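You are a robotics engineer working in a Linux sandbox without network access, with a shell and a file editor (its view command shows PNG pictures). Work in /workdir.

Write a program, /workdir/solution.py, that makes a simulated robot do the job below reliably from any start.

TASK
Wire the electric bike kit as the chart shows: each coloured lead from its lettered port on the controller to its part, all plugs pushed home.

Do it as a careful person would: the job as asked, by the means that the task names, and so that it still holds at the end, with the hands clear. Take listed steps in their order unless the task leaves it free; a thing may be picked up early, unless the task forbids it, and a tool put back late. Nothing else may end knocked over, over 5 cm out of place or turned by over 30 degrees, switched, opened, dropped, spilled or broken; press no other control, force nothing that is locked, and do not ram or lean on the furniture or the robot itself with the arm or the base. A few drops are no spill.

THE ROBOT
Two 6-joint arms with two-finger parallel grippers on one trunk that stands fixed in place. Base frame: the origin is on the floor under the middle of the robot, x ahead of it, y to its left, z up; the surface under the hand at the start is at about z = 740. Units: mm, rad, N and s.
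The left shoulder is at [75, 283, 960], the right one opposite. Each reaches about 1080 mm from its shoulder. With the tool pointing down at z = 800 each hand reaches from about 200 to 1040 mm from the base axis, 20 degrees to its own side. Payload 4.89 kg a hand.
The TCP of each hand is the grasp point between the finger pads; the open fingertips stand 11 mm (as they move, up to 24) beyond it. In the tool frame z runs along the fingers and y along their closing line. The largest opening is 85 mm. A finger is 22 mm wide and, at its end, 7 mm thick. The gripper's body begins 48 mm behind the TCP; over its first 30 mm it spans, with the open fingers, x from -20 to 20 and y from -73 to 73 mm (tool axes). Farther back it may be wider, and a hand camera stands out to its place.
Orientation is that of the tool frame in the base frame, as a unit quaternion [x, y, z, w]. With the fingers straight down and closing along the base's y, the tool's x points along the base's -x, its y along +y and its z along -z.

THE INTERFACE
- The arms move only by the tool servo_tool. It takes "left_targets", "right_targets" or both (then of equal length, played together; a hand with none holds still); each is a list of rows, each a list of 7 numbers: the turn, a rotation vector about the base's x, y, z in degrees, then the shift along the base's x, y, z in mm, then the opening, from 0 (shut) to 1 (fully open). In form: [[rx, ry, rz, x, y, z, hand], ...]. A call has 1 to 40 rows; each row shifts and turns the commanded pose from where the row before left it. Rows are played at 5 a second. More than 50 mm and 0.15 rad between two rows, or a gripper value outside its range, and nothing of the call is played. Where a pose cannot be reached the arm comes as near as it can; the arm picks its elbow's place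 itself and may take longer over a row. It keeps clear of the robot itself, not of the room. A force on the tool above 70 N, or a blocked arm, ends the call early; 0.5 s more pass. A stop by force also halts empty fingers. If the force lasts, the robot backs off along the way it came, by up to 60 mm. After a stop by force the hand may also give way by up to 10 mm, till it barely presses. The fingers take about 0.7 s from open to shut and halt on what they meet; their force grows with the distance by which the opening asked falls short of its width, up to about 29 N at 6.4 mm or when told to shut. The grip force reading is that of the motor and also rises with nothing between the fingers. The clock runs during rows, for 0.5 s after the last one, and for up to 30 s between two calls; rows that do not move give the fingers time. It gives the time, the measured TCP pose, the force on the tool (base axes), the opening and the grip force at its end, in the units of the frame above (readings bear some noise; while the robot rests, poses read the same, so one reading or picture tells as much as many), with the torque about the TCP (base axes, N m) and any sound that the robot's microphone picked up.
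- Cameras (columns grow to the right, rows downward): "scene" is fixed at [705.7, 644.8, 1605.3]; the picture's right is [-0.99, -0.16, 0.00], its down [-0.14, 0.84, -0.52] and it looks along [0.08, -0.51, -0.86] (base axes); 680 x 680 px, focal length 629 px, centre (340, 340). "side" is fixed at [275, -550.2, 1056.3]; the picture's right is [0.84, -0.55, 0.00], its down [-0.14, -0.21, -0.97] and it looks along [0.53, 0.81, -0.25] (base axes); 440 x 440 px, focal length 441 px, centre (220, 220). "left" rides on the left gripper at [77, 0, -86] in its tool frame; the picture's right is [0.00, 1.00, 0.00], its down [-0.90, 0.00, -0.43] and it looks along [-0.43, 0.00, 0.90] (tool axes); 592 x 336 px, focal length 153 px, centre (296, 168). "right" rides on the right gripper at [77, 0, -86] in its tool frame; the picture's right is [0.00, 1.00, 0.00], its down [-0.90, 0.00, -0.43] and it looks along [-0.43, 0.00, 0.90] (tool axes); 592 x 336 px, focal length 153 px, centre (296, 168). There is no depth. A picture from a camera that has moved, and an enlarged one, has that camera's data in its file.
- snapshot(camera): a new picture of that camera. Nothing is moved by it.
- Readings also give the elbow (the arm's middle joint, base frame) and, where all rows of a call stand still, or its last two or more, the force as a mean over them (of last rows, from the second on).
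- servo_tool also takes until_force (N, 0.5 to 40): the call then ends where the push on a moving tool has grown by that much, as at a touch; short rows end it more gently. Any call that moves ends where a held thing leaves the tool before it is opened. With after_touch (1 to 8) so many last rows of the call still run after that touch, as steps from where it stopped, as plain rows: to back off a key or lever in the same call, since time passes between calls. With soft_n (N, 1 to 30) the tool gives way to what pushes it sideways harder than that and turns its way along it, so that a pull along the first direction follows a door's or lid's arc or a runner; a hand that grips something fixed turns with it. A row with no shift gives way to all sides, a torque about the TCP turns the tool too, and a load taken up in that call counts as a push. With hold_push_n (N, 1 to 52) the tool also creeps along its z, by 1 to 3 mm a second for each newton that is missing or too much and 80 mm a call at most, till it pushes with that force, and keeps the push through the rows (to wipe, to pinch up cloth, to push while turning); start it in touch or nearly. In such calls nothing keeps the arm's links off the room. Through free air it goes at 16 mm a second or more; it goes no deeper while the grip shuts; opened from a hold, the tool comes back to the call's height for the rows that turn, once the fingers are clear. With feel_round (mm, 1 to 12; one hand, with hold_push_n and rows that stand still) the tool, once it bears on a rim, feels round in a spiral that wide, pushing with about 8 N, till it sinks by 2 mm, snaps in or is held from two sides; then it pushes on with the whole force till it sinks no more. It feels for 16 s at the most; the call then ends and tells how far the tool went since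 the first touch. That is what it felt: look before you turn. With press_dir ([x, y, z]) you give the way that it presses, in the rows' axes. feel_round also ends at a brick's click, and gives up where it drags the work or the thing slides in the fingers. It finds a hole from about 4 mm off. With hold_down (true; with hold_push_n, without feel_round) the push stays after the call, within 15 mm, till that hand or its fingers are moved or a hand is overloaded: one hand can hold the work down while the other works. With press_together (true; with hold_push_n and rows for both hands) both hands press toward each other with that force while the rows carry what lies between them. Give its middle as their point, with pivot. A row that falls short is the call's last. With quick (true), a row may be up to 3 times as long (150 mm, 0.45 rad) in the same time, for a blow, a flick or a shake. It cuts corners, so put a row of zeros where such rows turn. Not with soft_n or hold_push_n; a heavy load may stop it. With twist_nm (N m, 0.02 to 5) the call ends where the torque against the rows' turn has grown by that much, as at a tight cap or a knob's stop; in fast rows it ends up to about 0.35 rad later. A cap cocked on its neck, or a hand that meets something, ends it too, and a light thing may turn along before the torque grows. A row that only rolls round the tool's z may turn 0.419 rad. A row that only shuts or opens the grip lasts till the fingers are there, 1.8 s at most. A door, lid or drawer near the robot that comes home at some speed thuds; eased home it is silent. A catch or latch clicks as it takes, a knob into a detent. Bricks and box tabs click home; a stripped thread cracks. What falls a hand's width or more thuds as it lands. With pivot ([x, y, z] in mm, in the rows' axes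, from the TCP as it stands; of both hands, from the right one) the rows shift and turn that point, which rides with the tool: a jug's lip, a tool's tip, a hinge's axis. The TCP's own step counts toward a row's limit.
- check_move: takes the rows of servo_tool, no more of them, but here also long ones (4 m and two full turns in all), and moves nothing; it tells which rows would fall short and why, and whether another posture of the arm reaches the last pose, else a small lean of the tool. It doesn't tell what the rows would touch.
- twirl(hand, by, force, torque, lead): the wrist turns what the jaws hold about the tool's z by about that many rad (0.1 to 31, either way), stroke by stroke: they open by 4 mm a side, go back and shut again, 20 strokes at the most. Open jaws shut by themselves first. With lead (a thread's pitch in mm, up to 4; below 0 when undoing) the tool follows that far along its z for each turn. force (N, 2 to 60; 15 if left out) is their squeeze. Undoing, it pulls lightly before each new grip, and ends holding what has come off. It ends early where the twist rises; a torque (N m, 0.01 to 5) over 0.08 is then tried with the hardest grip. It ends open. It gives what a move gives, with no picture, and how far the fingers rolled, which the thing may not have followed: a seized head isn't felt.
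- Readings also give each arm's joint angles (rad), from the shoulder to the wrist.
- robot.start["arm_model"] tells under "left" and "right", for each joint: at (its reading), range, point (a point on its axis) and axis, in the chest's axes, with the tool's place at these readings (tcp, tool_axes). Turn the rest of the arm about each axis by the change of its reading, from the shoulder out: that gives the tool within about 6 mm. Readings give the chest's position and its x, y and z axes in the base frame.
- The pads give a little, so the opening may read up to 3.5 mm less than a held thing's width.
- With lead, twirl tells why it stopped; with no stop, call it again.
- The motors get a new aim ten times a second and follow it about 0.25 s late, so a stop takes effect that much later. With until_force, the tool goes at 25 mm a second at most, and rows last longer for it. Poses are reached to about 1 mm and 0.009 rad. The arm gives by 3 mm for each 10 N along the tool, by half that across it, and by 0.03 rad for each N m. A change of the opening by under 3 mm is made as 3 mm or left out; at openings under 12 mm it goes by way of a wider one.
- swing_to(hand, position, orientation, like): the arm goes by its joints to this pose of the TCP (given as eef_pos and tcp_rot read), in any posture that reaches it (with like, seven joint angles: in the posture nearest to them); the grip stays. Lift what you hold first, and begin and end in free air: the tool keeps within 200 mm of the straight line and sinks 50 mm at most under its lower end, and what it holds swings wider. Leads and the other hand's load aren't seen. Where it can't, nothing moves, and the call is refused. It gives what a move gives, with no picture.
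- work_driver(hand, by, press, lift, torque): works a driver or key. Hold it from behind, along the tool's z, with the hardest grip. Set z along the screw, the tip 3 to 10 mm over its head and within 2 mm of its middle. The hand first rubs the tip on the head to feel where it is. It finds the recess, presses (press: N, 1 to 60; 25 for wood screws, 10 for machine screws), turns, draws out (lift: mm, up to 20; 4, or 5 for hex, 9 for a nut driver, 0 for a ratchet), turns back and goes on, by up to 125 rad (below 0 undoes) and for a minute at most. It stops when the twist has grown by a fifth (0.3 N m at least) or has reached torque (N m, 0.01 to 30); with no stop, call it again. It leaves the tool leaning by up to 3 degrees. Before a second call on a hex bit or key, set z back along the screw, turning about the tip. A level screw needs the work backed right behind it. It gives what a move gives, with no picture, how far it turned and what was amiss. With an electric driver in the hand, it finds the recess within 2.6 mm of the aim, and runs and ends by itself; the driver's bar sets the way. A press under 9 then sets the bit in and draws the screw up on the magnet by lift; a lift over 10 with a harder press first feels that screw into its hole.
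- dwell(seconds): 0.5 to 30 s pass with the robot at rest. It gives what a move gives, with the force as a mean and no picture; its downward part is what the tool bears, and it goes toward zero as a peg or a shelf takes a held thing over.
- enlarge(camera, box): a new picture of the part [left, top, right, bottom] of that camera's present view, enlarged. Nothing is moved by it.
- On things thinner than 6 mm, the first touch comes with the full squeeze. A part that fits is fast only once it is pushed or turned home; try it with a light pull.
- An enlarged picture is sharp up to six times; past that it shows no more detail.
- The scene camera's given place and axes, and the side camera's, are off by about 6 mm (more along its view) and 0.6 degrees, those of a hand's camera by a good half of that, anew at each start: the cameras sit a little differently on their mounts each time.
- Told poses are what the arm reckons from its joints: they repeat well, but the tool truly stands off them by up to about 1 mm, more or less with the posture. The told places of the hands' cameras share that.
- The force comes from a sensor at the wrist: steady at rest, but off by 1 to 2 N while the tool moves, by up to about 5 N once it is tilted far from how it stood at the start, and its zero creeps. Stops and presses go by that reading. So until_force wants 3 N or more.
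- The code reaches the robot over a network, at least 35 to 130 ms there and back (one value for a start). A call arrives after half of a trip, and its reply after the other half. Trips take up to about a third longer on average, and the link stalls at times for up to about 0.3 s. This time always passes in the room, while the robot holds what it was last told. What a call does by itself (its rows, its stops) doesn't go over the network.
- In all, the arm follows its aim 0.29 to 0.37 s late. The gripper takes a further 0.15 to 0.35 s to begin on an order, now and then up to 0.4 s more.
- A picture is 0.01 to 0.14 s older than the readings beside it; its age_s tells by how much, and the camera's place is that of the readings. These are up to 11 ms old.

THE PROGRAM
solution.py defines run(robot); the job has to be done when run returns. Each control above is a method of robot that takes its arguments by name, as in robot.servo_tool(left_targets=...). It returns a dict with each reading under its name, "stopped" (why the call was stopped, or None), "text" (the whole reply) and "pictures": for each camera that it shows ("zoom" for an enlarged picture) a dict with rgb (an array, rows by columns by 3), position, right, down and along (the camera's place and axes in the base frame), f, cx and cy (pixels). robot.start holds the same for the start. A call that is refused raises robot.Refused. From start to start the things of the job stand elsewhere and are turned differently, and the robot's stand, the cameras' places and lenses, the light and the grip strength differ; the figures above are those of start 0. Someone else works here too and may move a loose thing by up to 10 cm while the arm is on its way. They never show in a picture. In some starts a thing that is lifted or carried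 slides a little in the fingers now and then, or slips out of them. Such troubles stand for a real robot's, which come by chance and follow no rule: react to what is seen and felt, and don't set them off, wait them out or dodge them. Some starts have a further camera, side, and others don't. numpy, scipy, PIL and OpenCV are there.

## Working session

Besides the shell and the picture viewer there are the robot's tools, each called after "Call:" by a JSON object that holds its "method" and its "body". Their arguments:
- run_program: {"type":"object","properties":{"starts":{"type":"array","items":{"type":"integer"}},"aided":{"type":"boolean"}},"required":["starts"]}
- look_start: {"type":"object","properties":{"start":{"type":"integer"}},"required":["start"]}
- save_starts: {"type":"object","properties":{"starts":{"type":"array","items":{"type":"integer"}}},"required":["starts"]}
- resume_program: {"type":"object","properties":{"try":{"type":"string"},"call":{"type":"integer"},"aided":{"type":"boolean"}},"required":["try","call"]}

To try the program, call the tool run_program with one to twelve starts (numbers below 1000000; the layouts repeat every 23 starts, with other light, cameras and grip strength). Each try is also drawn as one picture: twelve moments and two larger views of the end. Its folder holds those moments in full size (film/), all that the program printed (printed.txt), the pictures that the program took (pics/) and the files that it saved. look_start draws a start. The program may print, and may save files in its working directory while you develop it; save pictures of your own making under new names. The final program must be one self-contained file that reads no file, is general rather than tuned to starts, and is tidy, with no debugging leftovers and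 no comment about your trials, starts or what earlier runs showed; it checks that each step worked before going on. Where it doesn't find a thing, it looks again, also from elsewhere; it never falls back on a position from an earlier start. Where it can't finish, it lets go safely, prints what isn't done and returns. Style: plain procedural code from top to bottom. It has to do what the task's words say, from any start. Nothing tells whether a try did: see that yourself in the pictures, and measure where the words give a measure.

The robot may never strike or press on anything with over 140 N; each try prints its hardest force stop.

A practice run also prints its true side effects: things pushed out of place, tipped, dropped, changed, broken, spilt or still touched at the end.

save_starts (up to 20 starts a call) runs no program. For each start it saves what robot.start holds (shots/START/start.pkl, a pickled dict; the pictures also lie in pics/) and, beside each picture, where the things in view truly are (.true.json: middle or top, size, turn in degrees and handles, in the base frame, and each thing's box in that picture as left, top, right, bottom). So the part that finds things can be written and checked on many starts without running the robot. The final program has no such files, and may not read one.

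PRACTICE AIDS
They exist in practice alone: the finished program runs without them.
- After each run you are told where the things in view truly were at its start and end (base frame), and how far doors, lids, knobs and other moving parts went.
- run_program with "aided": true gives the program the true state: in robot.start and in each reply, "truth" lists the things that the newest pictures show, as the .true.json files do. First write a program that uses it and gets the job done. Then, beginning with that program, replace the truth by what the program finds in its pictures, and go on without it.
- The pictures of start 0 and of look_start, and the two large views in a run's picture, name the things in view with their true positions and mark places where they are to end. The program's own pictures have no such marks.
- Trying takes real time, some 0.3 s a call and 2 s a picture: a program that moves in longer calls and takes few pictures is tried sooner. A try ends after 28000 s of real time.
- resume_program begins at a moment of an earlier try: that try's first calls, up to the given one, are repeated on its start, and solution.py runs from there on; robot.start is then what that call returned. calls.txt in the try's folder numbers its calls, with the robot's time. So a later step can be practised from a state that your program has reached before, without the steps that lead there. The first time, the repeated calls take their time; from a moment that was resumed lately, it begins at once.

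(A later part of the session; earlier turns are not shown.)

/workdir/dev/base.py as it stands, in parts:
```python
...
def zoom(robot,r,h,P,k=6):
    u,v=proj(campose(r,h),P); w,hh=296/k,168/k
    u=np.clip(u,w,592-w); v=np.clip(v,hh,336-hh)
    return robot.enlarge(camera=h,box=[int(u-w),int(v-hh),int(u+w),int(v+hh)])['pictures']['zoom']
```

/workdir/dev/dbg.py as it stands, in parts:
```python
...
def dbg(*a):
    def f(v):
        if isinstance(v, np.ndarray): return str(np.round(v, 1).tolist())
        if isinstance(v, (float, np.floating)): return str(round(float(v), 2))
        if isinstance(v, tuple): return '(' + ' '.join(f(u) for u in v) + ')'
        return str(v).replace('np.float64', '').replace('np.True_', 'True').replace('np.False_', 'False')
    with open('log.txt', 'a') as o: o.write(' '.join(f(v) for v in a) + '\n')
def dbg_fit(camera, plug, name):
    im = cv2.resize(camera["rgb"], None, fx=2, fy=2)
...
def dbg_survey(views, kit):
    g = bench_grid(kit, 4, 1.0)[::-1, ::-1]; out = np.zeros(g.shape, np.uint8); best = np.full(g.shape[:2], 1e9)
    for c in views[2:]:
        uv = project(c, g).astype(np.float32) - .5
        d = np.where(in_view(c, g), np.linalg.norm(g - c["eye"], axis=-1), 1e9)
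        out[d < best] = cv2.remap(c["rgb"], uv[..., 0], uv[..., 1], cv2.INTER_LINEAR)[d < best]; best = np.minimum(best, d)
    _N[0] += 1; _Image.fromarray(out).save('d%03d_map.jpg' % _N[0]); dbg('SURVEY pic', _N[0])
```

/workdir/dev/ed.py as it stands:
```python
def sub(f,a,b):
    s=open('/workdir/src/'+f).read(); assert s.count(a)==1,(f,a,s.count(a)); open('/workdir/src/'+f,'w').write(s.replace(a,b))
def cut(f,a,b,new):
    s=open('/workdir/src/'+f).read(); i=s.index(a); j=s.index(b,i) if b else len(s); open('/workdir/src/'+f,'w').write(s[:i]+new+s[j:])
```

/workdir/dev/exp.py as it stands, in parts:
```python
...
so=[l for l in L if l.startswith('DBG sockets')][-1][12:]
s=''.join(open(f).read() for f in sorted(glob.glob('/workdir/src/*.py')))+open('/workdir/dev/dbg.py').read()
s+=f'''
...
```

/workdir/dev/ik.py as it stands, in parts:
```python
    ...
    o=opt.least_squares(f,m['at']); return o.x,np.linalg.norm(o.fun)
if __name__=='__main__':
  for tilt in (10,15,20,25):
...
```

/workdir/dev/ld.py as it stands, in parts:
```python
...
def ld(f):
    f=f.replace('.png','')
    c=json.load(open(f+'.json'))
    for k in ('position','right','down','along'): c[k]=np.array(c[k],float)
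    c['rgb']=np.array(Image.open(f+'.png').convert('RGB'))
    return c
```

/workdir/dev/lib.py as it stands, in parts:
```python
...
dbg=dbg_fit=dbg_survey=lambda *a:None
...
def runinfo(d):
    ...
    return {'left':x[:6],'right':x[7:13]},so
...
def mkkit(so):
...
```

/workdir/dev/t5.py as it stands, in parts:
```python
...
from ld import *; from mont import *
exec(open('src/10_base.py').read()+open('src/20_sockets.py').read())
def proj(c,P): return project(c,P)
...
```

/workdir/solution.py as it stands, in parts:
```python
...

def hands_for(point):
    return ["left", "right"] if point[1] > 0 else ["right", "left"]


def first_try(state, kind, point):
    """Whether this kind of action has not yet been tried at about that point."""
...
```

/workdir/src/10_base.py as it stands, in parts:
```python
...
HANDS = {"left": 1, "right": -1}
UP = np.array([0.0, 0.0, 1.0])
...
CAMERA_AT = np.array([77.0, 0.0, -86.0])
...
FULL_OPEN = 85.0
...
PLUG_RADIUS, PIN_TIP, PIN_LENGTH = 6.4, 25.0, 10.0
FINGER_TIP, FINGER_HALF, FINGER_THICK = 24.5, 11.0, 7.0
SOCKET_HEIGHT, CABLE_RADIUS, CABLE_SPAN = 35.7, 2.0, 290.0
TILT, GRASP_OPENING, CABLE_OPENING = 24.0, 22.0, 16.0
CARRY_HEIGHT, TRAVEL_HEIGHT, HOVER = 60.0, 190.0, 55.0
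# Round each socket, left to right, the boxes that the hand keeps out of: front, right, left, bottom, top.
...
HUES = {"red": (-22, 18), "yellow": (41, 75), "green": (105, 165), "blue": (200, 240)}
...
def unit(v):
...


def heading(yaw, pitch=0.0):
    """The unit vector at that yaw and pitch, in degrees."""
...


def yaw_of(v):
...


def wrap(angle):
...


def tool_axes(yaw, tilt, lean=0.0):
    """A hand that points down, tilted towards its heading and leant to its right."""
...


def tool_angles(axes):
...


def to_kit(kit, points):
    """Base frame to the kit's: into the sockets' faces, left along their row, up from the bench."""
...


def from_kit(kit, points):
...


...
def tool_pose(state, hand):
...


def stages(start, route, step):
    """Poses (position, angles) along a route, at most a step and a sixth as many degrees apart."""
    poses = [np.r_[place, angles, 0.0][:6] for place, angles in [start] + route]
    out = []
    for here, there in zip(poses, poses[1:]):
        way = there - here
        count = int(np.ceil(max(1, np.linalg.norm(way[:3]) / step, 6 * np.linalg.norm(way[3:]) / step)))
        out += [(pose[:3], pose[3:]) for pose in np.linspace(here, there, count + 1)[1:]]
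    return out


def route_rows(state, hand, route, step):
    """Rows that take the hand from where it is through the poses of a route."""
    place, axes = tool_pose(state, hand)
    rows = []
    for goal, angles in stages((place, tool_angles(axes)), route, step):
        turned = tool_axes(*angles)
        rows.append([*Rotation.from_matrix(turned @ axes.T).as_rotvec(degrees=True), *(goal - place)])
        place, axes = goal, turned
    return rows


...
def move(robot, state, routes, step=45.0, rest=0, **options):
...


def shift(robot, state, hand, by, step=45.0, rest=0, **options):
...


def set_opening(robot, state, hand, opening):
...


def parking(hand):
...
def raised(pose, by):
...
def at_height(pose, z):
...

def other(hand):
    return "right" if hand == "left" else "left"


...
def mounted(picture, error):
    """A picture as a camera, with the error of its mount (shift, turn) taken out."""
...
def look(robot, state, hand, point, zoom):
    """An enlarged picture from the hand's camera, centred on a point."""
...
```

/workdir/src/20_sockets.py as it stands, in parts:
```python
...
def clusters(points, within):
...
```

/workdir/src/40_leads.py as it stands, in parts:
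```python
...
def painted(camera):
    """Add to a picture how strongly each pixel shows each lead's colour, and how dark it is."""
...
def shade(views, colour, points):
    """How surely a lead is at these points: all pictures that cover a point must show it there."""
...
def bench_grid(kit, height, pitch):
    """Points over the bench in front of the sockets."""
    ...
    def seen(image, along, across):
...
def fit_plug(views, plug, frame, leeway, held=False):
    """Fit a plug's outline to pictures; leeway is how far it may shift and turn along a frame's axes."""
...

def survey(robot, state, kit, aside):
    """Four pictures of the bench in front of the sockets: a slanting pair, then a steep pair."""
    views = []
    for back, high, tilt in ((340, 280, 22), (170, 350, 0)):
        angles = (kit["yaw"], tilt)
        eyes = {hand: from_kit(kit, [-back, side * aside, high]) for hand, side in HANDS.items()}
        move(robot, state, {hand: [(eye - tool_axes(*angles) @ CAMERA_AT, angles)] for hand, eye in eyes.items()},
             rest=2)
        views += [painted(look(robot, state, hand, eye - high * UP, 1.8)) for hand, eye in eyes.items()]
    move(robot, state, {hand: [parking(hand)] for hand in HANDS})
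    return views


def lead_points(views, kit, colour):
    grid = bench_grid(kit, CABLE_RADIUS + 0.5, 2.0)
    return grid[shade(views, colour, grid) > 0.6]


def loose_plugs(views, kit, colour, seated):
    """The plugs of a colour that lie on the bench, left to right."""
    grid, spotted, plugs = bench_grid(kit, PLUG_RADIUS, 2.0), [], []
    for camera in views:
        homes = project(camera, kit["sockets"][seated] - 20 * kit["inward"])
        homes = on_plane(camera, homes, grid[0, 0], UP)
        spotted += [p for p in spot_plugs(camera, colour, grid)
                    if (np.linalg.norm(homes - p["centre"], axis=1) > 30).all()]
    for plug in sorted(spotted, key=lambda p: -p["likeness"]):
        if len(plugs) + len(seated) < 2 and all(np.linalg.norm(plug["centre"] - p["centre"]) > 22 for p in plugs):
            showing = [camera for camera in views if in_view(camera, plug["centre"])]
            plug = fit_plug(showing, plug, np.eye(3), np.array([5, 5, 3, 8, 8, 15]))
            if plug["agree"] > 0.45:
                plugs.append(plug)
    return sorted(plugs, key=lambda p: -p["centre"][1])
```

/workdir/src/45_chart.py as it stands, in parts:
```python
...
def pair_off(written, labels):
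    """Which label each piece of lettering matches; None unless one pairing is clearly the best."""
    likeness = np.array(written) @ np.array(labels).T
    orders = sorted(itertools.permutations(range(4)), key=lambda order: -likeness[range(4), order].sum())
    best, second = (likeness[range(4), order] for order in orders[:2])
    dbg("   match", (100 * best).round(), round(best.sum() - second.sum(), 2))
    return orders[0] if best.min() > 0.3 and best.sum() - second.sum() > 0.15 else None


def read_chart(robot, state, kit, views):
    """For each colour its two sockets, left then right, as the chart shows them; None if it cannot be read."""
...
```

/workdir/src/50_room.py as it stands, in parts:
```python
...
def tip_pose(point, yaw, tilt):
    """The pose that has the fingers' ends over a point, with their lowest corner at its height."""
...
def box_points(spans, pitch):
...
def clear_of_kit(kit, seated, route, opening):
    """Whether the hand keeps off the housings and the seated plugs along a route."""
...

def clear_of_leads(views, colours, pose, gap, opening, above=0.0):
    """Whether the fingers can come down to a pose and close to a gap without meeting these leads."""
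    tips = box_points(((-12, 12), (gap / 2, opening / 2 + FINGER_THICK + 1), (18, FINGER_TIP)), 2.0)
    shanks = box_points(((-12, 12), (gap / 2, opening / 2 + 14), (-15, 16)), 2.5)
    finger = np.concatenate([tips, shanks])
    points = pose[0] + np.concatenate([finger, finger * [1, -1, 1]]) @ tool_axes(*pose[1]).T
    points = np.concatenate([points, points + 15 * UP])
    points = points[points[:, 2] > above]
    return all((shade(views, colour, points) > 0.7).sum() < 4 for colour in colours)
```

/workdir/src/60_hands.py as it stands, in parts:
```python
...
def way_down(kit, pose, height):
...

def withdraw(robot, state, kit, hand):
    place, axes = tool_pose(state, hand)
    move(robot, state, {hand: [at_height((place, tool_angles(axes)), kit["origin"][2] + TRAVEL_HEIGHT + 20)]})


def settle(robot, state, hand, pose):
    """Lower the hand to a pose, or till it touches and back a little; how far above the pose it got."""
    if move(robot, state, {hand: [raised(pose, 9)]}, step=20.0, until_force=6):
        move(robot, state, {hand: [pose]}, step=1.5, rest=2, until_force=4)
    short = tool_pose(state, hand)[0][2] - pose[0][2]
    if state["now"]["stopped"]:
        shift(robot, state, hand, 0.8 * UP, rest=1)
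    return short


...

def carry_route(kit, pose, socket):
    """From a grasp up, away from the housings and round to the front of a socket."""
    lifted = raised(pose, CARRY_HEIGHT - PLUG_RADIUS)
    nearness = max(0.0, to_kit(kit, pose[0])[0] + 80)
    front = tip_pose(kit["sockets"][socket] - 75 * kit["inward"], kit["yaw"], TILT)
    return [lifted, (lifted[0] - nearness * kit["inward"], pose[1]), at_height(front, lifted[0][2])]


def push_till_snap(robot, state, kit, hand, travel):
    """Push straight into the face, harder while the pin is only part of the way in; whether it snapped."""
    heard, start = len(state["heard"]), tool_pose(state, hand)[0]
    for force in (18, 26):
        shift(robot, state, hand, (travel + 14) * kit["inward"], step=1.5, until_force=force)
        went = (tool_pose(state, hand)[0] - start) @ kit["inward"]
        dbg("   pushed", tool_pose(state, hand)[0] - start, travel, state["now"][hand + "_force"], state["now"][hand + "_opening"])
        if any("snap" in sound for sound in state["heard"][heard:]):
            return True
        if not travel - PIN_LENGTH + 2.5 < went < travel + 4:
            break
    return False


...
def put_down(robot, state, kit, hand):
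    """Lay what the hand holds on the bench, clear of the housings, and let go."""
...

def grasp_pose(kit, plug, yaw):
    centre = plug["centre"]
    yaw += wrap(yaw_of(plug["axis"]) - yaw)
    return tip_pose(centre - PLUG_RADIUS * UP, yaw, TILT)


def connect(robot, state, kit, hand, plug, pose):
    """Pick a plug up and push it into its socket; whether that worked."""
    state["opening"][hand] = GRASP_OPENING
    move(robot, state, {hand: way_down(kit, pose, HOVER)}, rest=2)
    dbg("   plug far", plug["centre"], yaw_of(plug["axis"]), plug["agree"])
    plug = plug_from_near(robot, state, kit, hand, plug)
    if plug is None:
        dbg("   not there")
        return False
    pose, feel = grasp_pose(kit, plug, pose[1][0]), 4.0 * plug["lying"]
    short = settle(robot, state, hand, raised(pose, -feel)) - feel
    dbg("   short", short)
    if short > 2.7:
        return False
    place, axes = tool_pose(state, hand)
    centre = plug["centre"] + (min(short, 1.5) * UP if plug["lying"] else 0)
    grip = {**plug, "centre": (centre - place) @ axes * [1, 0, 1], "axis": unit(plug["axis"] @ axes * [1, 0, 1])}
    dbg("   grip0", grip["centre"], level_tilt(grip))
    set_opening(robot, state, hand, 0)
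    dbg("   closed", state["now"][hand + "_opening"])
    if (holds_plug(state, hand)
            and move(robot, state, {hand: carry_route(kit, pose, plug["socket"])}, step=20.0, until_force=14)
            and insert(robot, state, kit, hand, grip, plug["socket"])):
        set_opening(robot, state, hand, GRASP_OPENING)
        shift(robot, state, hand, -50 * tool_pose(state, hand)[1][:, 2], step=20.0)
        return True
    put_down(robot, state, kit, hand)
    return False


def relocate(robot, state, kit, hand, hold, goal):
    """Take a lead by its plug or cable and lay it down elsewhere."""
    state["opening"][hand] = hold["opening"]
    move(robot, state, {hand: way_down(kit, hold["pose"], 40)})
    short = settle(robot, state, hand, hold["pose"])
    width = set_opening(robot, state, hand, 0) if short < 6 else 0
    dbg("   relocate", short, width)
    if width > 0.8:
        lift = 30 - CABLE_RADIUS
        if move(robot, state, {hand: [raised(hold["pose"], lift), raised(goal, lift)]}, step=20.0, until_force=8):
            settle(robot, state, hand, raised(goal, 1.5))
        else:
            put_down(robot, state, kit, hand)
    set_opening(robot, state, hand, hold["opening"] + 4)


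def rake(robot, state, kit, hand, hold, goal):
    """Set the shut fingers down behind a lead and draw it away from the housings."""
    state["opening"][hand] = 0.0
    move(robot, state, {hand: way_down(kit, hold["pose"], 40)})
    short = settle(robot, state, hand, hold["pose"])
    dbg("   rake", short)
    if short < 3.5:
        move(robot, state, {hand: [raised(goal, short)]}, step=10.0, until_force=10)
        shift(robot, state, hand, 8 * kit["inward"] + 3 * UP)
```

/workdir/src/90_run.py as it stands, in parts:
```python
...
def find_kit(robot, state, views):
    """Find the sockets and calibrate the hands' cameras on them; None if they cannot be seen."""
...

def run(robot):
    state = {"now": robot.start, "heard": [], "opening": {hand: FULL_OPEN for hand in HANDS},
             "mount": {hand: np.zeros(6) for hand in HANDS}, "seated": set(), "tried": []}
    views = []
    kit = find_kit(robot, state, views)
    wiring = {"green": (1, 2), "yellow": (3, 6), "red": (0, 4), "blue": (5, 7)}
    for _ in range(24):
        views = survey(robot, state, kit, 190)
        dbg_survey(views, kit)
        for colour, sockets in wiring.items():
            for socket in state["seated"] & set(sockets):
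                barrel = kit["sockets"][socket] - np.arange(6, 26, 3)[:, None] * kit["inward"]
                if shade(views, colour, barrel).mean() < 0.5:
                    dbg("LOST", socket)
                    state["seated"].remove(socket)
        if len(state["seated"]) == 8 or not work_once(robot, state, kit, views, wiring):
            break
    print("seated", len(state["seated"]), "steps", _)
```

View /workdir/v/a.png

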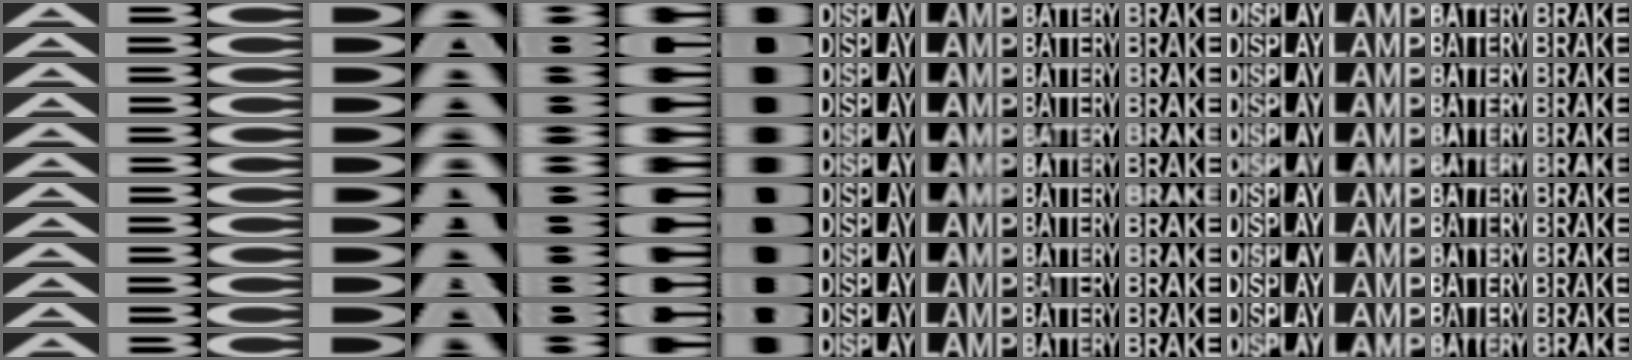

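```bash
cd /workdir && cat > /tmp/p.py <<'E'
exec(open('/workdir/dev/ed.py').read())
sub('45_chart.py',"best.sum() - second.sum() > 0.15","best.sum() - second.sum() > 0.1")
sub('10_base.py',"SOCKET_HEIGHT, CABLE_RADIUS, CABLE_SPAN = 35.7, 2.0, 290.0","SOCKET_HEIGHT, CABLE_RADIUS, CABLE_LENGTH = 35.7, 2.0, 370.0")
sub('10_base.py','''def other(hand):''','''def hands_for(point):
    return ["left", "right"] if point[1] > 0 else ["right", "left"]


def other(hand):''')
f='40_leads.py'
cut(f,'def survey(','def lead_points','''def survey(robot, state, kit, aside):
    """Six pictures of the bench: a slanting pair, a steep pair, and a pair that looks across."""
    views = []
    for back, high, tilt in ((340, 280, 22), (170, 350, 0)):
        angles = (kit["yaw"], tilt)
        eyes = {hand: from_kit(kit, [-back, side * aside, high]) for hand, side in HANDS.items()}
        move(robot, state, {hand: [(eye - tool_axes(*angles) @ CAMERA_AT, angles)] for hand, eye in eyes.items()},
             rest=2)
        views += [painted(look(robot, state, hand, eye - high * UP, 1.8)) for hand, eye in eyes.items()]
    for hand in HANDS:
        camera = painted(look(robot, state, hand, eyes[other(hand)] - high * UP, 1.8))
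        # From that far aside leads hide each other, so any lead's colour counts for all.
        any_lead = ndimage.maximum_filter(np.max(list(camera["paint"].values()), axis=0), 2)
        views.append({**camera, "paint": dict.fromkeys(HUES, any_lead)})
    return views


''')
sub(f,'''    grid, spotted, plugs = bench_grid(kit, PLUG_RADIUS, 2.0), [], []
''','''    grid, views, spotted, plugs = bench_grid(kit, PLUG_RADIUS, 2.0), views[:4], [], []
''')
open('/workdir/src/'+f,'a').write('''

def plug_at_socket(robot, state, kit, colour, socket):
    """The plug that sticks in a socket, with the gap by which it is short of home; None if none shows."""
    inward = kit["inward"]
    home = kit["sockets"][socket] - (PIN_TIP - PIN_LENGTH) * inward
    hand = "left" if to_kit(kit, home)[1] > 0 else "right"
    camera = painted(look(robot, state, hand, home, 6.0))
    fits = [fit_plug([camera], {"colour": colour, "centre": home - out * inward, "axis": inward}, kit["axes"],
                     np.array([5, 1.5, 0.3, 0.1, 2, 2])) for out in (0, 5, 9)]
    plug = max(fits, key=lambda fit: fit["agree"])
    plug["gap"] = (home - plug["centre"]) @ inward
    dbg_fit(camera, plug, "seat")
    dbg("   gap", socket, plug["gap"], plug["agree"])
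    return plug if plug["agree"] > 0.55 else None
''')
f='50_room.py'
cut(f,'def clear_of_leads',None,'''def clear_of_leads(views, kit, colours, pose, opening, above=0.0):
    """Whether the fingers can come down to a pose without meeting these leads, counted from a height up."""
    tips = box_points(((-12, 12), (0, opening / 2 + FINGER_THICK + 1), (18, FINGER_TIP)), 2.0)
    shanks = box_points(((-12, 12), (0, opening / 2 + 14), (-15, 16)), 2.5)
    finger = np.concatenate([tips, shanks])
    points = pose[0] + np.concatenate([finger, finger * [1, -1, 1]]) @ tool_axes(*pose[1]).T
    points = np.concatenate([points, points + 15 * UP])
    heights = to_kit(kit, points)[:, 2]
    # Seen from above, a cable seems to reach a few millimetres higher than it does.
    points = (points + 3 * UP * (heights > 2 * CABLE_RADIUS + 0.5)[:, None])[heights > above]
    return all((shade(views, colour, points) > 0.7).sum() < 4 for colour in colours)


def carry_route(kit, pose, socket):
    """From a grasp up, away from the housings and round to the front of a socket."""
    lifted = raised(pose, CARRY_HEIGHT - PLUG_RADIUS)
    nearness = max(0.0, to_kit(kit, pose[0])[0] + 90)
    front = tip_pose(kit["sockets"][socket] - 75 * kit["inward"], kit["yaw"], TILT)
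    return [(lifted[0] - nearness * kit["inward"], pose[1]), at_height(front, lifted[0][2])]
''')
f='60_hands.py'
cut(f,'def carry_route','def push_till_snap','')
cut(f,'def withdraw','def settle','''def withdraw(robot, state, kit, hand):
    """Draw the fingers out gently, giving way to a cable that has caught on them, then lift the hand clear."""
    for _ in range(3):
        if shift(robot, state, hand, -40 * tool_pose(state, hand)[1][:, 2], step=10.0, until_force=5):
            break
        pull = np.array(state["now"][hand + "_force"]) * [1, 1, 0]
        dbg("   caught", pull)
        shift(robot, state, hand, 12 * pull / max(np.linalg.norm(pull), 1.0), step=5.0, until_force=8)
    place, axes = tool_pose(state, hand)
    move(robot, state, {hand: [at_height((place, tool_angles(axes)), kit["origin"][2] + TRAVEL_HEIGHT + 20)]})


''')
sub(f,'''def settle(robot, state, hand, pose):''','''def settle(robot, state, hand, pose, relief=0.8):''')
sub(f,"shift(robot, state, hand, 0.8 * UP, rest=1)","shift(robot, state, hand, relief * UP)")
sub(f,'''        set_opening(robot, state, hand, GRASP_OPENING)
        shift(robot, state, hand, -50 * tool_pose(state, hand)[1][:, 2], step=20.0)
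        return True
    put_down(robot, state, kit, hand)
    return False
''','''        set_opening(robot, state, hand, GRASP_OPENING)
        return True
    put_down(robot, state, kit, hand)
    return False


def push_again(robot, state, kit, plug, socket):
    """Take hold of a plug that has come part of the way out of its socket and push it home."""
    pose = grasp_pose(plug, kit["yaw"])
    home = tip_pose(kit["sockets"][socket] - 5 * UP, kit["yaw"], TILT)
    route = way_down(kit, (pose[0] - 45 * kit["inward"], pose[1]), 45) + [(pose[0] + [0, 0, 30] - 13 * kit["inward"], pose[1])]
    for hand in hands_for(plug["centre"]):
        if reaches(robot, state, hand, route + [home]):
            state["opening"][hand] = GRASP_OPENING
            move(robot, state, {hand: route})
            if move(robot, state, {hand: [pose]}, step=3.0, rest=1, until_force=5):
                set_opening(robot, state, hand, 0)
                push_till_snap(robot, state, kit, hand, 0.0)
                set_opening(robot, state, hand, GRASP_OPENING)
            withdraw(robot, state, kit, hand)
            return
''')
sub(f,'def grasp_pose(kit, plug, yaw):\n    centre = plug["centre"]\n','def grasp_pose(plug, yaw):\n    """The pose for taking a plug by its barrel, with the hand\'s yaw within half a turn of the one given."""\n')
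sub(f,'return tip_pose(centre - PLUG_RADIUS','return tip_pose(plug["centre"] - PLUG_RADIUS')
sub(f,'grasp_pose(kit, plug, pose[1][0])','grasp_pose(plug, pose[1][0])')
sub(f,'''    place, axes = tool_pose(state, hand)
    yaw, tilt, _ = tool_angles(axes)
    back = max(0.0, to_kit(kit, place)[0] + 115)
    pose = (place - back * kit["inward"], (yaw, tilt))
    move(robot, state, {hand: [pose]}, step=20.0, until_force=15)
    pose = (tool_pose(state, hand)[0], pose[1])
    settle(robot, state, hand, at_height(pose, tip_pose(kit["origin"] + 1.5 * UP, yaw, tilt)[0][2]))
''','''    place, axes = tool_pose(state, hand)
    yaw, tilt, _ = tool_angles(axes)
    if state["now"][hand + "_opening"] > 1:
        back = max(0.0, to_kit(kit, place)[0] + 115)
        shift(robot, state, hand, -back * kit["inward"], step=20.0, until_force=8)
        bench = tip_pose(kit["origin"] + 1.5 * UP, yaw, tilt)[0][2]
        settle(robot, state, hand, at_height((tool_pose(state, hand)[0], (yaw, tilt)), bench))
''')
cut(f,'def relocate','def rake','''def relocate(robot, state, kit, hand, hold, route):
    """Take a lead by its plug or cable, carry it along a route and lay it down."""
    state["opening"][hand] = hold["opening"]
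    move(robot, state, {hand: way_down(kit, hold["pose"], 45)})
    short = settle(robot, state, hand, raised(hold["pose"], -1.5), relief=0.3) - 1.5
    dbg("   relocate", short)
    if short > hold["leeway"]:
        return
    if set_opening(robot, state, hand, 0) > 1:
        dbg("   width", state["now"][hand + "_opening"])
        if move(robot, state, {hand: route[:-1] + [raised(route[-1], 20)]}, step=20.0, until_force=7):
            settle(robot, state, hand, raised(route[-1], max(short, 0) + 1))
        else:
            put_down(robot, state, kit, hand)
    set_opening(robot, state, hand, hold["opening"])


''')
cut(f,'def rake',None,'''def rake(robot, state, kit, hand, hold, route):
    """Set the shut fingers down behind a lead and draw it away from the housings."""
    state["opening"][hand] = 0.0
    move(robot, state, {hand: way_down(kit, hold["pose"], 45)})
    short = settle(robot, state, hand, raised(hold["pose"], -2.5)) - 2.5
    dbg("   rake", short)
    if short < hold["leeway"]:
        move(robot, state, {hand: [raised(route[-1], short + 1)]}, step=10.0, until_force=10)
        shift(robot, state, hand, 5 * kit["inward"] + 2 * UP)
''')
E
python3 /tmp/p.py
cat > src/70_plan.py <<'E'


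# ---------------------------------------------------------------- choosing what to do

def first_try(state, kind, point):
    """Whether this kind of action has not yet been tried at about that point."""
    return all(kind != was or np.linalg.norm(point - where) > 8 for was, where in state["tried"])


def hand_yaw(kit, plug):
    """The plug's heading, counted so that turning it to its socket bends the lead into a plain bow."""
    outward = kit["yaw"] + 90 * plug["side"]
    return outward + wrap(yaw_of(plug["axis"]) - outward)


def grasp_route(kit, plug):
    """Down to a plug and on to the front of its socket."""
    pose = grasp_pose(plug, hand_yaw(kit, plug))
    return way_down(kit, pose, 0) + carry_route(kit, pose, plug["socket"])


def lack_of_room(kit, plug):
    """How far a plug must come away from the housings before the hand can take it."""
    for away in range(0, 110, 10):
        moved = {**plug, "centre": plug["centre"] - away * kit["inward"]}
        if clear_of_kit(kit, [], grasp_route(kit, moved), GRASP_OPENING):
            break
    return away


def graspable(state, kit, views, plug):
    route, others = grasp_route(kit, plug), [colour for colour in HUES if colour != plug["colour"]]
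    dbg(" connect?", plug["colour"], plug["socket"], [plug["agree"] > 0, abs(route[1][1][0]) < 150, first_try(state, "connect", plug["centre"]), clear_of_kit(kit, state["seated"], route, GRASP_OPENING), clear_of_leads(views, kit, others, route[1], GRASP_OPENING)])
    return bool(plug["agree"] and abs(hand_yaw(kit, plug)) < 150 and first_try(state, "connect", plug["centre"])
                and clear_of_kit(kit, state["seated"], route, GRASP_OPENING)
                and clear_of_leads(views, kit, others, route[1], GRASP_OPENING))


def list_plugs(state, kit, views):
    """All plugs that are still to go in, each with its socket; a cable's end stands in for a plug not seen."""
    plugs = []
    for colour, sockets in kit["wiring"].items():
        seated = [k for k in sockets if k in state["seated"]]
        free = [k for k in sockets if k not in seated]
        found = loose_plugs(views, kit, colour, seated) if free else []
        points = lead_points(views, kit, colour)
        while len(found) < len(free) and len(points) > 30:
            known = [p["centre"] for p in found] + [kit["sockets"][k] for k in seated] + [points.mean(0)]
            end = points[np.linalg.norm(points - known[0], axis=1).argmax()]
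            found.append({"colour": colour, "centre": end, "axis": unit(end - known[0]), "agree": 0.0})
        for plug, socket in zip(sorted(found, key=lambda p: -p["centre"][1]), free):
            plug = {**plug, "socket": socket, "side": 1 if socket == sockets[0] else -1, "anchor": seated}
            plugs.append({**plug, "cramped": lack_of_room(kit, plug), "ready": graspable(state, kit, views, plug)})
    return plugs


def lead_cost(state, kit, plugs, colour):
    """How unwise it is to go on with this lead now: its own troubles, and the plugs that its bow would bury."""
    ends = kit["sockets"][kit["wiring"][colour]] - 40 * kit["inward"]
    depth = 0.63 * np.sqrt(CABLE_LENGTH ** 2 - np.sum((ends[1] - ends[0]) ** 2))
    t = np.linspace(0, 1, 40)[:, None]
    bow = ends[0] + (ends[1] - ends[0]) * t * t * (3 - 2 * t) - 3 * t * (1 - t) * depth * kit["inward"]
    cost = 0.0
    for plug in plugs:
        if plug["colour"] == colour:
            cost += 0.8 * (not plug["ready"]) + 0.2 * state["moves"][plug["socket"]] ** 2 - 6 * len(plug["anchor"])
            cost -= 0.003 * to_kit(kit, plug["centre"])[0]
        else:
            cost += np.clip((50 - np.linalg.norm((bow - plug["centre"])[:, :2], axis=1).min()) / 25, 0, 1)
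    return cost


def stir(kit, plugs, first):
    """How much connecting this plug first would drag or shove the other plug of its lead."""
    spans = [np.linalg.norm(p["centre"] - kit["sockets"][first["socket"]] + 60 * kit["inward"])
             for p in plugs if p is not first]
    return sum(max(3 * (span - 330), 290 - span, 0) for span in spans)


def try_connect(robot, state, kit, plug):
    """Connect a plug with a hand that reaches it and its socket; whether the arm went for it."""
    route, socket = grasp_route(kit, plug), kit["sockets"][plug["socket"]]
    for hand in hands_for(socket):
        if reaches(robot, state, hand, route + [tip_pose(socket - 5 * UP, kit["yaw"], TILT)]):
            dbg("CONNECT", hand, plug["colour"], plug["socket"])
            state["tried"].append(("connect", plug["centre"]))
            if connect(robot, state, kit, hand, plug, route[1]):
                state["seated"].add(plug["socket"])
                dbg("   SEATED")
            withdraw(robot, state, kit, hand)
            return True
    dbg("   out of reach")
    return False


def cable_spots(views, kit, plug):
    """Points of a plug's own cable that lie on the bench, each with the cable's heading there."""
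    points, spots = lead_points(views, kit, plug["colour"]), []
    away = np.linalg.norm(points - plug["centre"], axis=1)
    for distance in range(40, 240, 10):
        for point in clusters(points[abs(away - distance) < 1.5], 15):
            near = points[np.linalg.norm(points - point, axis=1) < 10]
            if 6 < len(near) < 45:
                spots.append((near.mean(0), yaw_of(np.linalg.svd(near - near.mean(0))[2][0])))
    return spots


def possible_holds(views, kit, plug):
    """Ways to get hold of a plug's lead, the most promising first."""
    centre, holds = plug["centre"], []
    barrel = [(centre, yaw_of(plug["axis"]))] if plug["agree"] else []
    for point, yaw in barrel + cable_spots(views, kit, plug):
        distance, ground = np.linalg.norm(point - centre), point - to_kit(kit, point)[2] * UP
        hold = {"kind": "lift", "point": point, "distance": distance, "over": 0.0, "leeway": 3.0,
                "opening": CABLE_OPENING if distance else GRASP_OPENING + 2}
        yaw = wrap(2 * yaw) / 2
        for turned in (yaw, yaw - 180 * np.sign(yaw)):
            cost = distance + abs(turned) / 100
            low = ground if distance or to_kit(kit, centre)[2] < PLUG_RADIUS + 2.5 else centre - 5.5 * UP
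            holds.append({**hold, "pose": tip_pose(low, turned, 0), "cost": cost})
            if not distance:  # The fingers' ends may stand on a cable that lies beside the barrel.
                holds.append({**hold, "pose": tip_pose(low, turned, 0), "cost": cost + 75, "over": 5.0, "leeway": 4.8})
        for beyond in (17, 20, 23) if plug["cramped"] else ():
            tip = ground + (beyond + (0 if distance else 6)) * kit["inward"]
            holds.append({**hold, "kind": "rake", "pose": tip_pose(tip, kit["yaw"], 20), "opening": 0.0,
                          "leeway": 2.3 if distance else 5.0, "cost": distance + 50 + beyond / 10})
    return sorted(holds, key=lambda hold: hold["cost"])


def rake_routes(kit, plug, hold):
    place, angles = hold["pose"]
    sweep = 15 + plug["cramped"] + 0.3 * hold["distance"]
    sweep = min(sweep, 125 + to_kit(kit, hold["point"])[0])
    return [[(place - sweep * kit["inward"], angles)]] if sweep > 22 else []


def lift_routes(views, kit, plug, hold):
    """Routes for the holding hand that leave the plug in the open and well turned, the best first."""
    strangers = [lead_points(views[2:4], kit, colour) for colour in HUES if colour != plug["colour"]]
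    strangers = cKDTree(np.concatenate(strangers + [kit["sockets"]]))
    yaw, here = hand_yaw(kit, plug), to_kit(kit, plug["centre"])
    place, (held_yaw, _) = hold["pose"]
    wanted = kit["yaw"] + plug["side"] * np.clip((yaw - kit["yaw"]) * plug["side"], 20, 90)
    turn = np.clip(wanted - yaw, -100, 100) if hold["distance"] < 75 and plug["agree"] else 0.0
    turn = np.clip(held_yaw + turn, -145, 145) - held_yaw
    arm = Rotation.from_euler("z", turn, degrees=True).apply(hold["point"] - plug["centre"])
    spans = ((-200 if plug["agree"] else -110, -95), (here[1] - 180, here[1] + 180), (here[2], here[2]))
    centres = from_kit(kit, box_points(spans, 8.0))
    room = [strangers.query(centres + along * heading(yaw + turn))[0] for along in (-25, -10, 5, 20)]
    room = np.min(room + [strangers.query(centres + arm)[0] + 10], axis=0)
    moved, held_ahead = np.linalg.norm(centres - plug["centre"], axis=1), to_kit(kit, centres + arm)[:, 0]
    cost = 0.08 * moved + 0.05 * abs(centres - kit["sockets"][plug["socket"]])[:, 1] - np.minimum(room, 45)
    cost += 100 * (moved < 30) + np.maximum(abs(held_ahead + 150) - 70, 0)
    height = np.clip(0.6 * hold["distance"] + 30, CARRY_HEIGHT - 5, 110)
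    slack = np.zeros(3)
    for anchor in kit["sockets"][plug["anchor"]] - 60 * kit["inward"]:
        length = (CABLE_LENGTH - 45 - hold["distance"]) * (plug["agree"] > 0)
        length = max(length, np.linalg.norm(hold["point"] - anchor) - 10)
        cost += 3 * np.maximum(np.linalg.norm(centres + arm - anchor, axis=1) - length, 0)
        slack = 0.15 * height * unit(anchor - hold["point"])
    routes = []
    for k in np.argsort(cost)[[0, 8, 30]]:
        goal = (place + centres[k] + arm - hold["point"], (held_yaw + turn, 0))
        routes.append([(place + height * UP + slack, hold["pose"][1]), (goal[0] + height * UP + slack, goal[1]), goal])
    return routes


def try_free(robot, state, kit, views, plug):
    """Move a plug that cannot be connected as it lies to a better place; whether the arm went for it."""
    for hold in possible_holds(views, kit, plug):
        pose, opening, raking = hold["pose"], hold["opening"], hold["kind"] == "rake"
        colours = [colour for colour in HUES if raking or colour != plug["colour"]]
        if not (abs(pose[1][0]) < 150 and first_try(state, hold["kind"], hold["point"])
                and clear_of_kit(kit, state["seated"], way_down(kit, pose, 0), opening)
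                and clear_of_leads(views, kit, colours, pose, opening, hold["over"])):
            continue
        routes = rake_routes(kit, plug, hold) if raking else lift_routes(views, kit, plug, hold)
        for route, hand in itertools.product(routes, hands_for(hold["point"])):
            if (clear_of_kit(kit, state["seated"], [pose] + route, opening)
                    and reaches(robot, state, hand, way_down(kit, pose, 0) + route)):
                dbg("FREE", hand, plug["colour"], plug["socket"], hold["kind"], round(hold["distance"]), round(hold["cost"]), pose, route[-1])
                state["tried"].append((hold["kind"], hold["point"]))
                state["moves"][plug["socket"]] += 1
                (rake if raking else relocate)(robot, state, kit, hand, hold, route)
                withdraw(robot, state, kit, hand)
                return True
    dbg("   nofree", plug["colour"], plug["socket"])
    return False


def work_once(robot, state, kit, views):
    """Clear plugs from the housings first, then see one lead through at a time; whether anything could be done."""
    plugs = list_plugs(state, kit, views)
    dbg("plugs", [(p["colour"], p["socket"], p["centre"].round().tolist(), round(hand_yaw(kit, p)), round(p["agree"], 2), p["cramped"]) for p in plugs])
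    for plug in sorted(plugs, key=lambda p: p["cramped"]):
        if plug["cramped"] and state["moves"][plug["socket"]] < 5 and try_free(robot, state, kit, views, plug):
            return True
    for colour in sorted(HUES, key=lambda colour: lead_cost(state, kit, plugs, colour)):
        own = [plug for plug in plugs if plug["colour"] == colour]
        own.sort(key=lambda plug: stir(kit, list(own_plugs(plugs, colour)), plug))
        awkward = [plug for plug in own if not plug["ready"] and state["moves"][plug["socket"]] < 3]
        if (any(try_free(robot, state, kit, views, plug) for plug in awkward)
                or any(try_connect(robot, state, kit, plug) for plug in own if plug["ready"])
                or any(try_free(robot, state, kit, views, plug) for plug in own)):
            return True
    return False
E
cat > /tmp/p.py <<'E'
exec(open('/workdir/dev/ed.py').read())
sub('70_plan.py','''        own = [plug for plug in plugs if plug["colour"] == colour]
        own.sort(key=lambda plug: stir(kit, list(own_plugs(plugs, colour)), plug))
''','''        own = sorted((plug for plug in plugs if plug["colour"] == colour), key=lambda plug: stir(kit, plugs, plug))
''')
sub('70_plan.py','''for p in plugs if p is not first]''','''for p in plugs if p["colour"] == first["colour"] and p is not first]''')
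cut('90_run.py','def run(robot)',None,'''def check_seated(robot, state, kit, views):
    """Strike off plugs that have left their sockets, and return those that are in but not home."""
    closely = len(state["seated"]) == 8 or any("pop" in sound for sound in state["heard"])
    loose = {}
    for colour, sockets in kit["wiring"].items():
        for socket in state["seated"].intersection(sockets):
            barrel = kit["sockets"][socket] - np.arange(6, 26, 3)[:, None] * kit["inward"]
            there = shade(views, colour, barrel).mean() > 0.5
            plug = plug_at_socket(robot, state, kit, colour, socket) if closely or not there else None
            if plug and plug["gap"] > HOME_WITHIN:
                loose[socket] = plug
            elif not plug and not there:
                dbg("LOST", socket)
                state["seated"].remove(socket)
    if not loose:
        state["heard"].clear()
    return loose


def wire_up(robot, state, kit):
    """Look and act in turn until all plugs are home or nothing helps; the sockets that are done."""
    idle = 0
    for actions_left in range(40, -1, -1):
        views = survey(robot, state, kit, (190, 300, 130)[idle])
        dbg_survey(views, kit)
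        loose = check_seated(robot, state, kit, views)
        done = state["seated"] - set(loose)
        move(robot, state, {hand: [parking(hand)] for hand in HANDS})
        if len(done) == 8 or not actions_left:
            break
        pushable = [socket for socket in loose if state["pushes"][socket] < 2]
        if pushable:
            dbg("FREE again", pushable)
            state["pushes"][pushable[0]] += 1
            push_again(robot, state, kit, loose[pushable[0]], pushable[0])
        elif work_once(robot, state, kit, views):
            idle = 0
        elif idle < 2:
            idle += 1
            state["tried"].clear()
        else:
            break
    return done


def run(robot):
    state = {"now": robot.start, "heard": [], "opening": dict.fromkeys(HANDS, FULL_OPEN),
             "mount": {hand: np.zeros(6) for hand in HANDS},
             "seated": set(), "tried": [], "moves": [0] * 8, "pushes": [0] * 8}
    views = []
    kit = find_kit(robot, state, views)
    if kit is None:
        print("Not done: the sockets could not be found, so no lead is connected.")
        return
    kit["wiring"] = read_chart(robot, state, kit, views)
    dbg("wiring", kit["wiring"])
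    if kit["wiring"] is None:
        print("Not done: the chart could not be read, so no lead is connected.")
        return
    done = wire_up(robot, state, kit)
    unfinished = [colour for colour, sockets in kit["wiring"].items() if not done.issuperset(sockets)]
    print("Not done: these leads are not home at both ends: " + ", ".join(unfinished) if unfinished
          else "Done: all eight plugs are home.")
''')
sub('10_base.py',"CARRY_HEIGHT, TRAVEL_HEIGHT, HOVER = 60.0, 190.0, 55.0","CARRY_HEIGHT, TRAVEL_HEIGHT, HOVER, HOME_WITHIN = 60.0, 190.0, 55.0, 2.5")
E
python3 /tmp/p.py; dev/build.sh
cat > dev/replay.py <<'E'
# offline planner check: replay.py rundir survey_index [seated...]
exec(open('/workdir/dev/lib.py').read())
exec(open('/workdir/dev/dbg.py').read().replace("with open('log.txt', 'a') as o: o.write(' '.join(f(v) for v in a) + '\\n')","print(*(f(v) for v in a))"))
dbg_fit=lambda *a:None
def surveys(d):
    m,so=runinfo(d); kit=mkkit(so); kit['inward']=kit['axes'][:,0]; kit['yaw']=yaw_of(kit['inward'])
    kit['wiring']={"green": [1, 2], "yellow": [3, 6], "red": [0, 4], "blue": [5, 7]}
    fs=sorted(glob.glob(d+'/pics/*zoom.json'),key=lambda f:int(f.split('/')[-1].split('_')[0]))
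    out=[];cur=[]
    for f in fs:
        j=json.load(open(f)); k=to_kit(kit,np.array(j['position']))
        if abs(k[2]-280)<4 and abs(k[0]+340)<4:
            if len(cur)>2: out.append(cur);cur=[]
            cur.append(f)
        elif cur and abs(k[2]-350)<4 and len(cur)<6: cur.append(f)
    out.append(cur)
    return m,kit,out
def load(m,fs):
    V=[painted(mounted(ld(f[:-5]),m[['left','right'][k%2]])) for k,f in enumerate(fs)]
    for c in V[4:]: c['paint']=dict.fromkeys(HUES,ndimage.maximum_filter(np.max(list(c["paint"].values()), axis=0), 2))
    return V
def plan(d,i,seated):
    global reaches,connect,rake,relocate,withdraw
    m,kit,S=surveys(d); V=load(m,S[i])
    state={"seated": set(seated), "tried": [], "moves": [0] * 8}
    reaches=lambda *a:True; connect=rake=relocate=withdraw=lambda *a:True
    t=time.time(); work_once(None,state,kit,V); print('cpu',time.time()-t)
    return kit,V,state
if __name__=='__main__' and len(sys.argv)>2:
    plan(sys.argv[1],int(sys.argv[2]),map(int,sys.argv[3:]))
E
python3 dev/replay.py runs/014_start7 0 | cut -c1-330; python3 dev/replay.py runs/014_start0 -1 0 1 2 4 5 6 7| cut -c1-250
```

```text
1170 solution.py
 connect? green 1 [True, True, True, True, True]
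 connect? green 2 [True, True, True, False, True]
 connect? yellow 3 [True, True, True, True, True]
 connect? yellow 6 [True, True, True, True, True]
 connect? red 0 [True, True, True, False, False]
 connect? red 4 [True, True, True, False, True]
 connect? blue 5 [True, True, True, False, True]
 connect? blue 7 [True, True, True, True, True]
plugs [('green', 1, [738.0, 418.0, 746.0], 99, (0.99), 0), ('green', 2, [801.0, 3.0, 745.0], -83, (0.95), 30), ('yellow', 3, [629.0, 279.0, 746.0], 90, (1.0), 0), ('yellow', 6, [629.0, -141.0, 745.0], -90, (1.0), 0), ('red', 0, [806.0, 162.0, 745.0], 96, (0.98), 40), ('red', 4, [845.0, -256.0, 747.0], -86, (0.95), 50), ('blue', 
FREE left green 2 rake 50 102 ([800.9, 52.7, 766.2] (0.06 20)) ([740.8, 52.6, 766.2] (0.06 20))
cpu 3.5529820919036865
plugs []
cpu 0.5213108062744141
```

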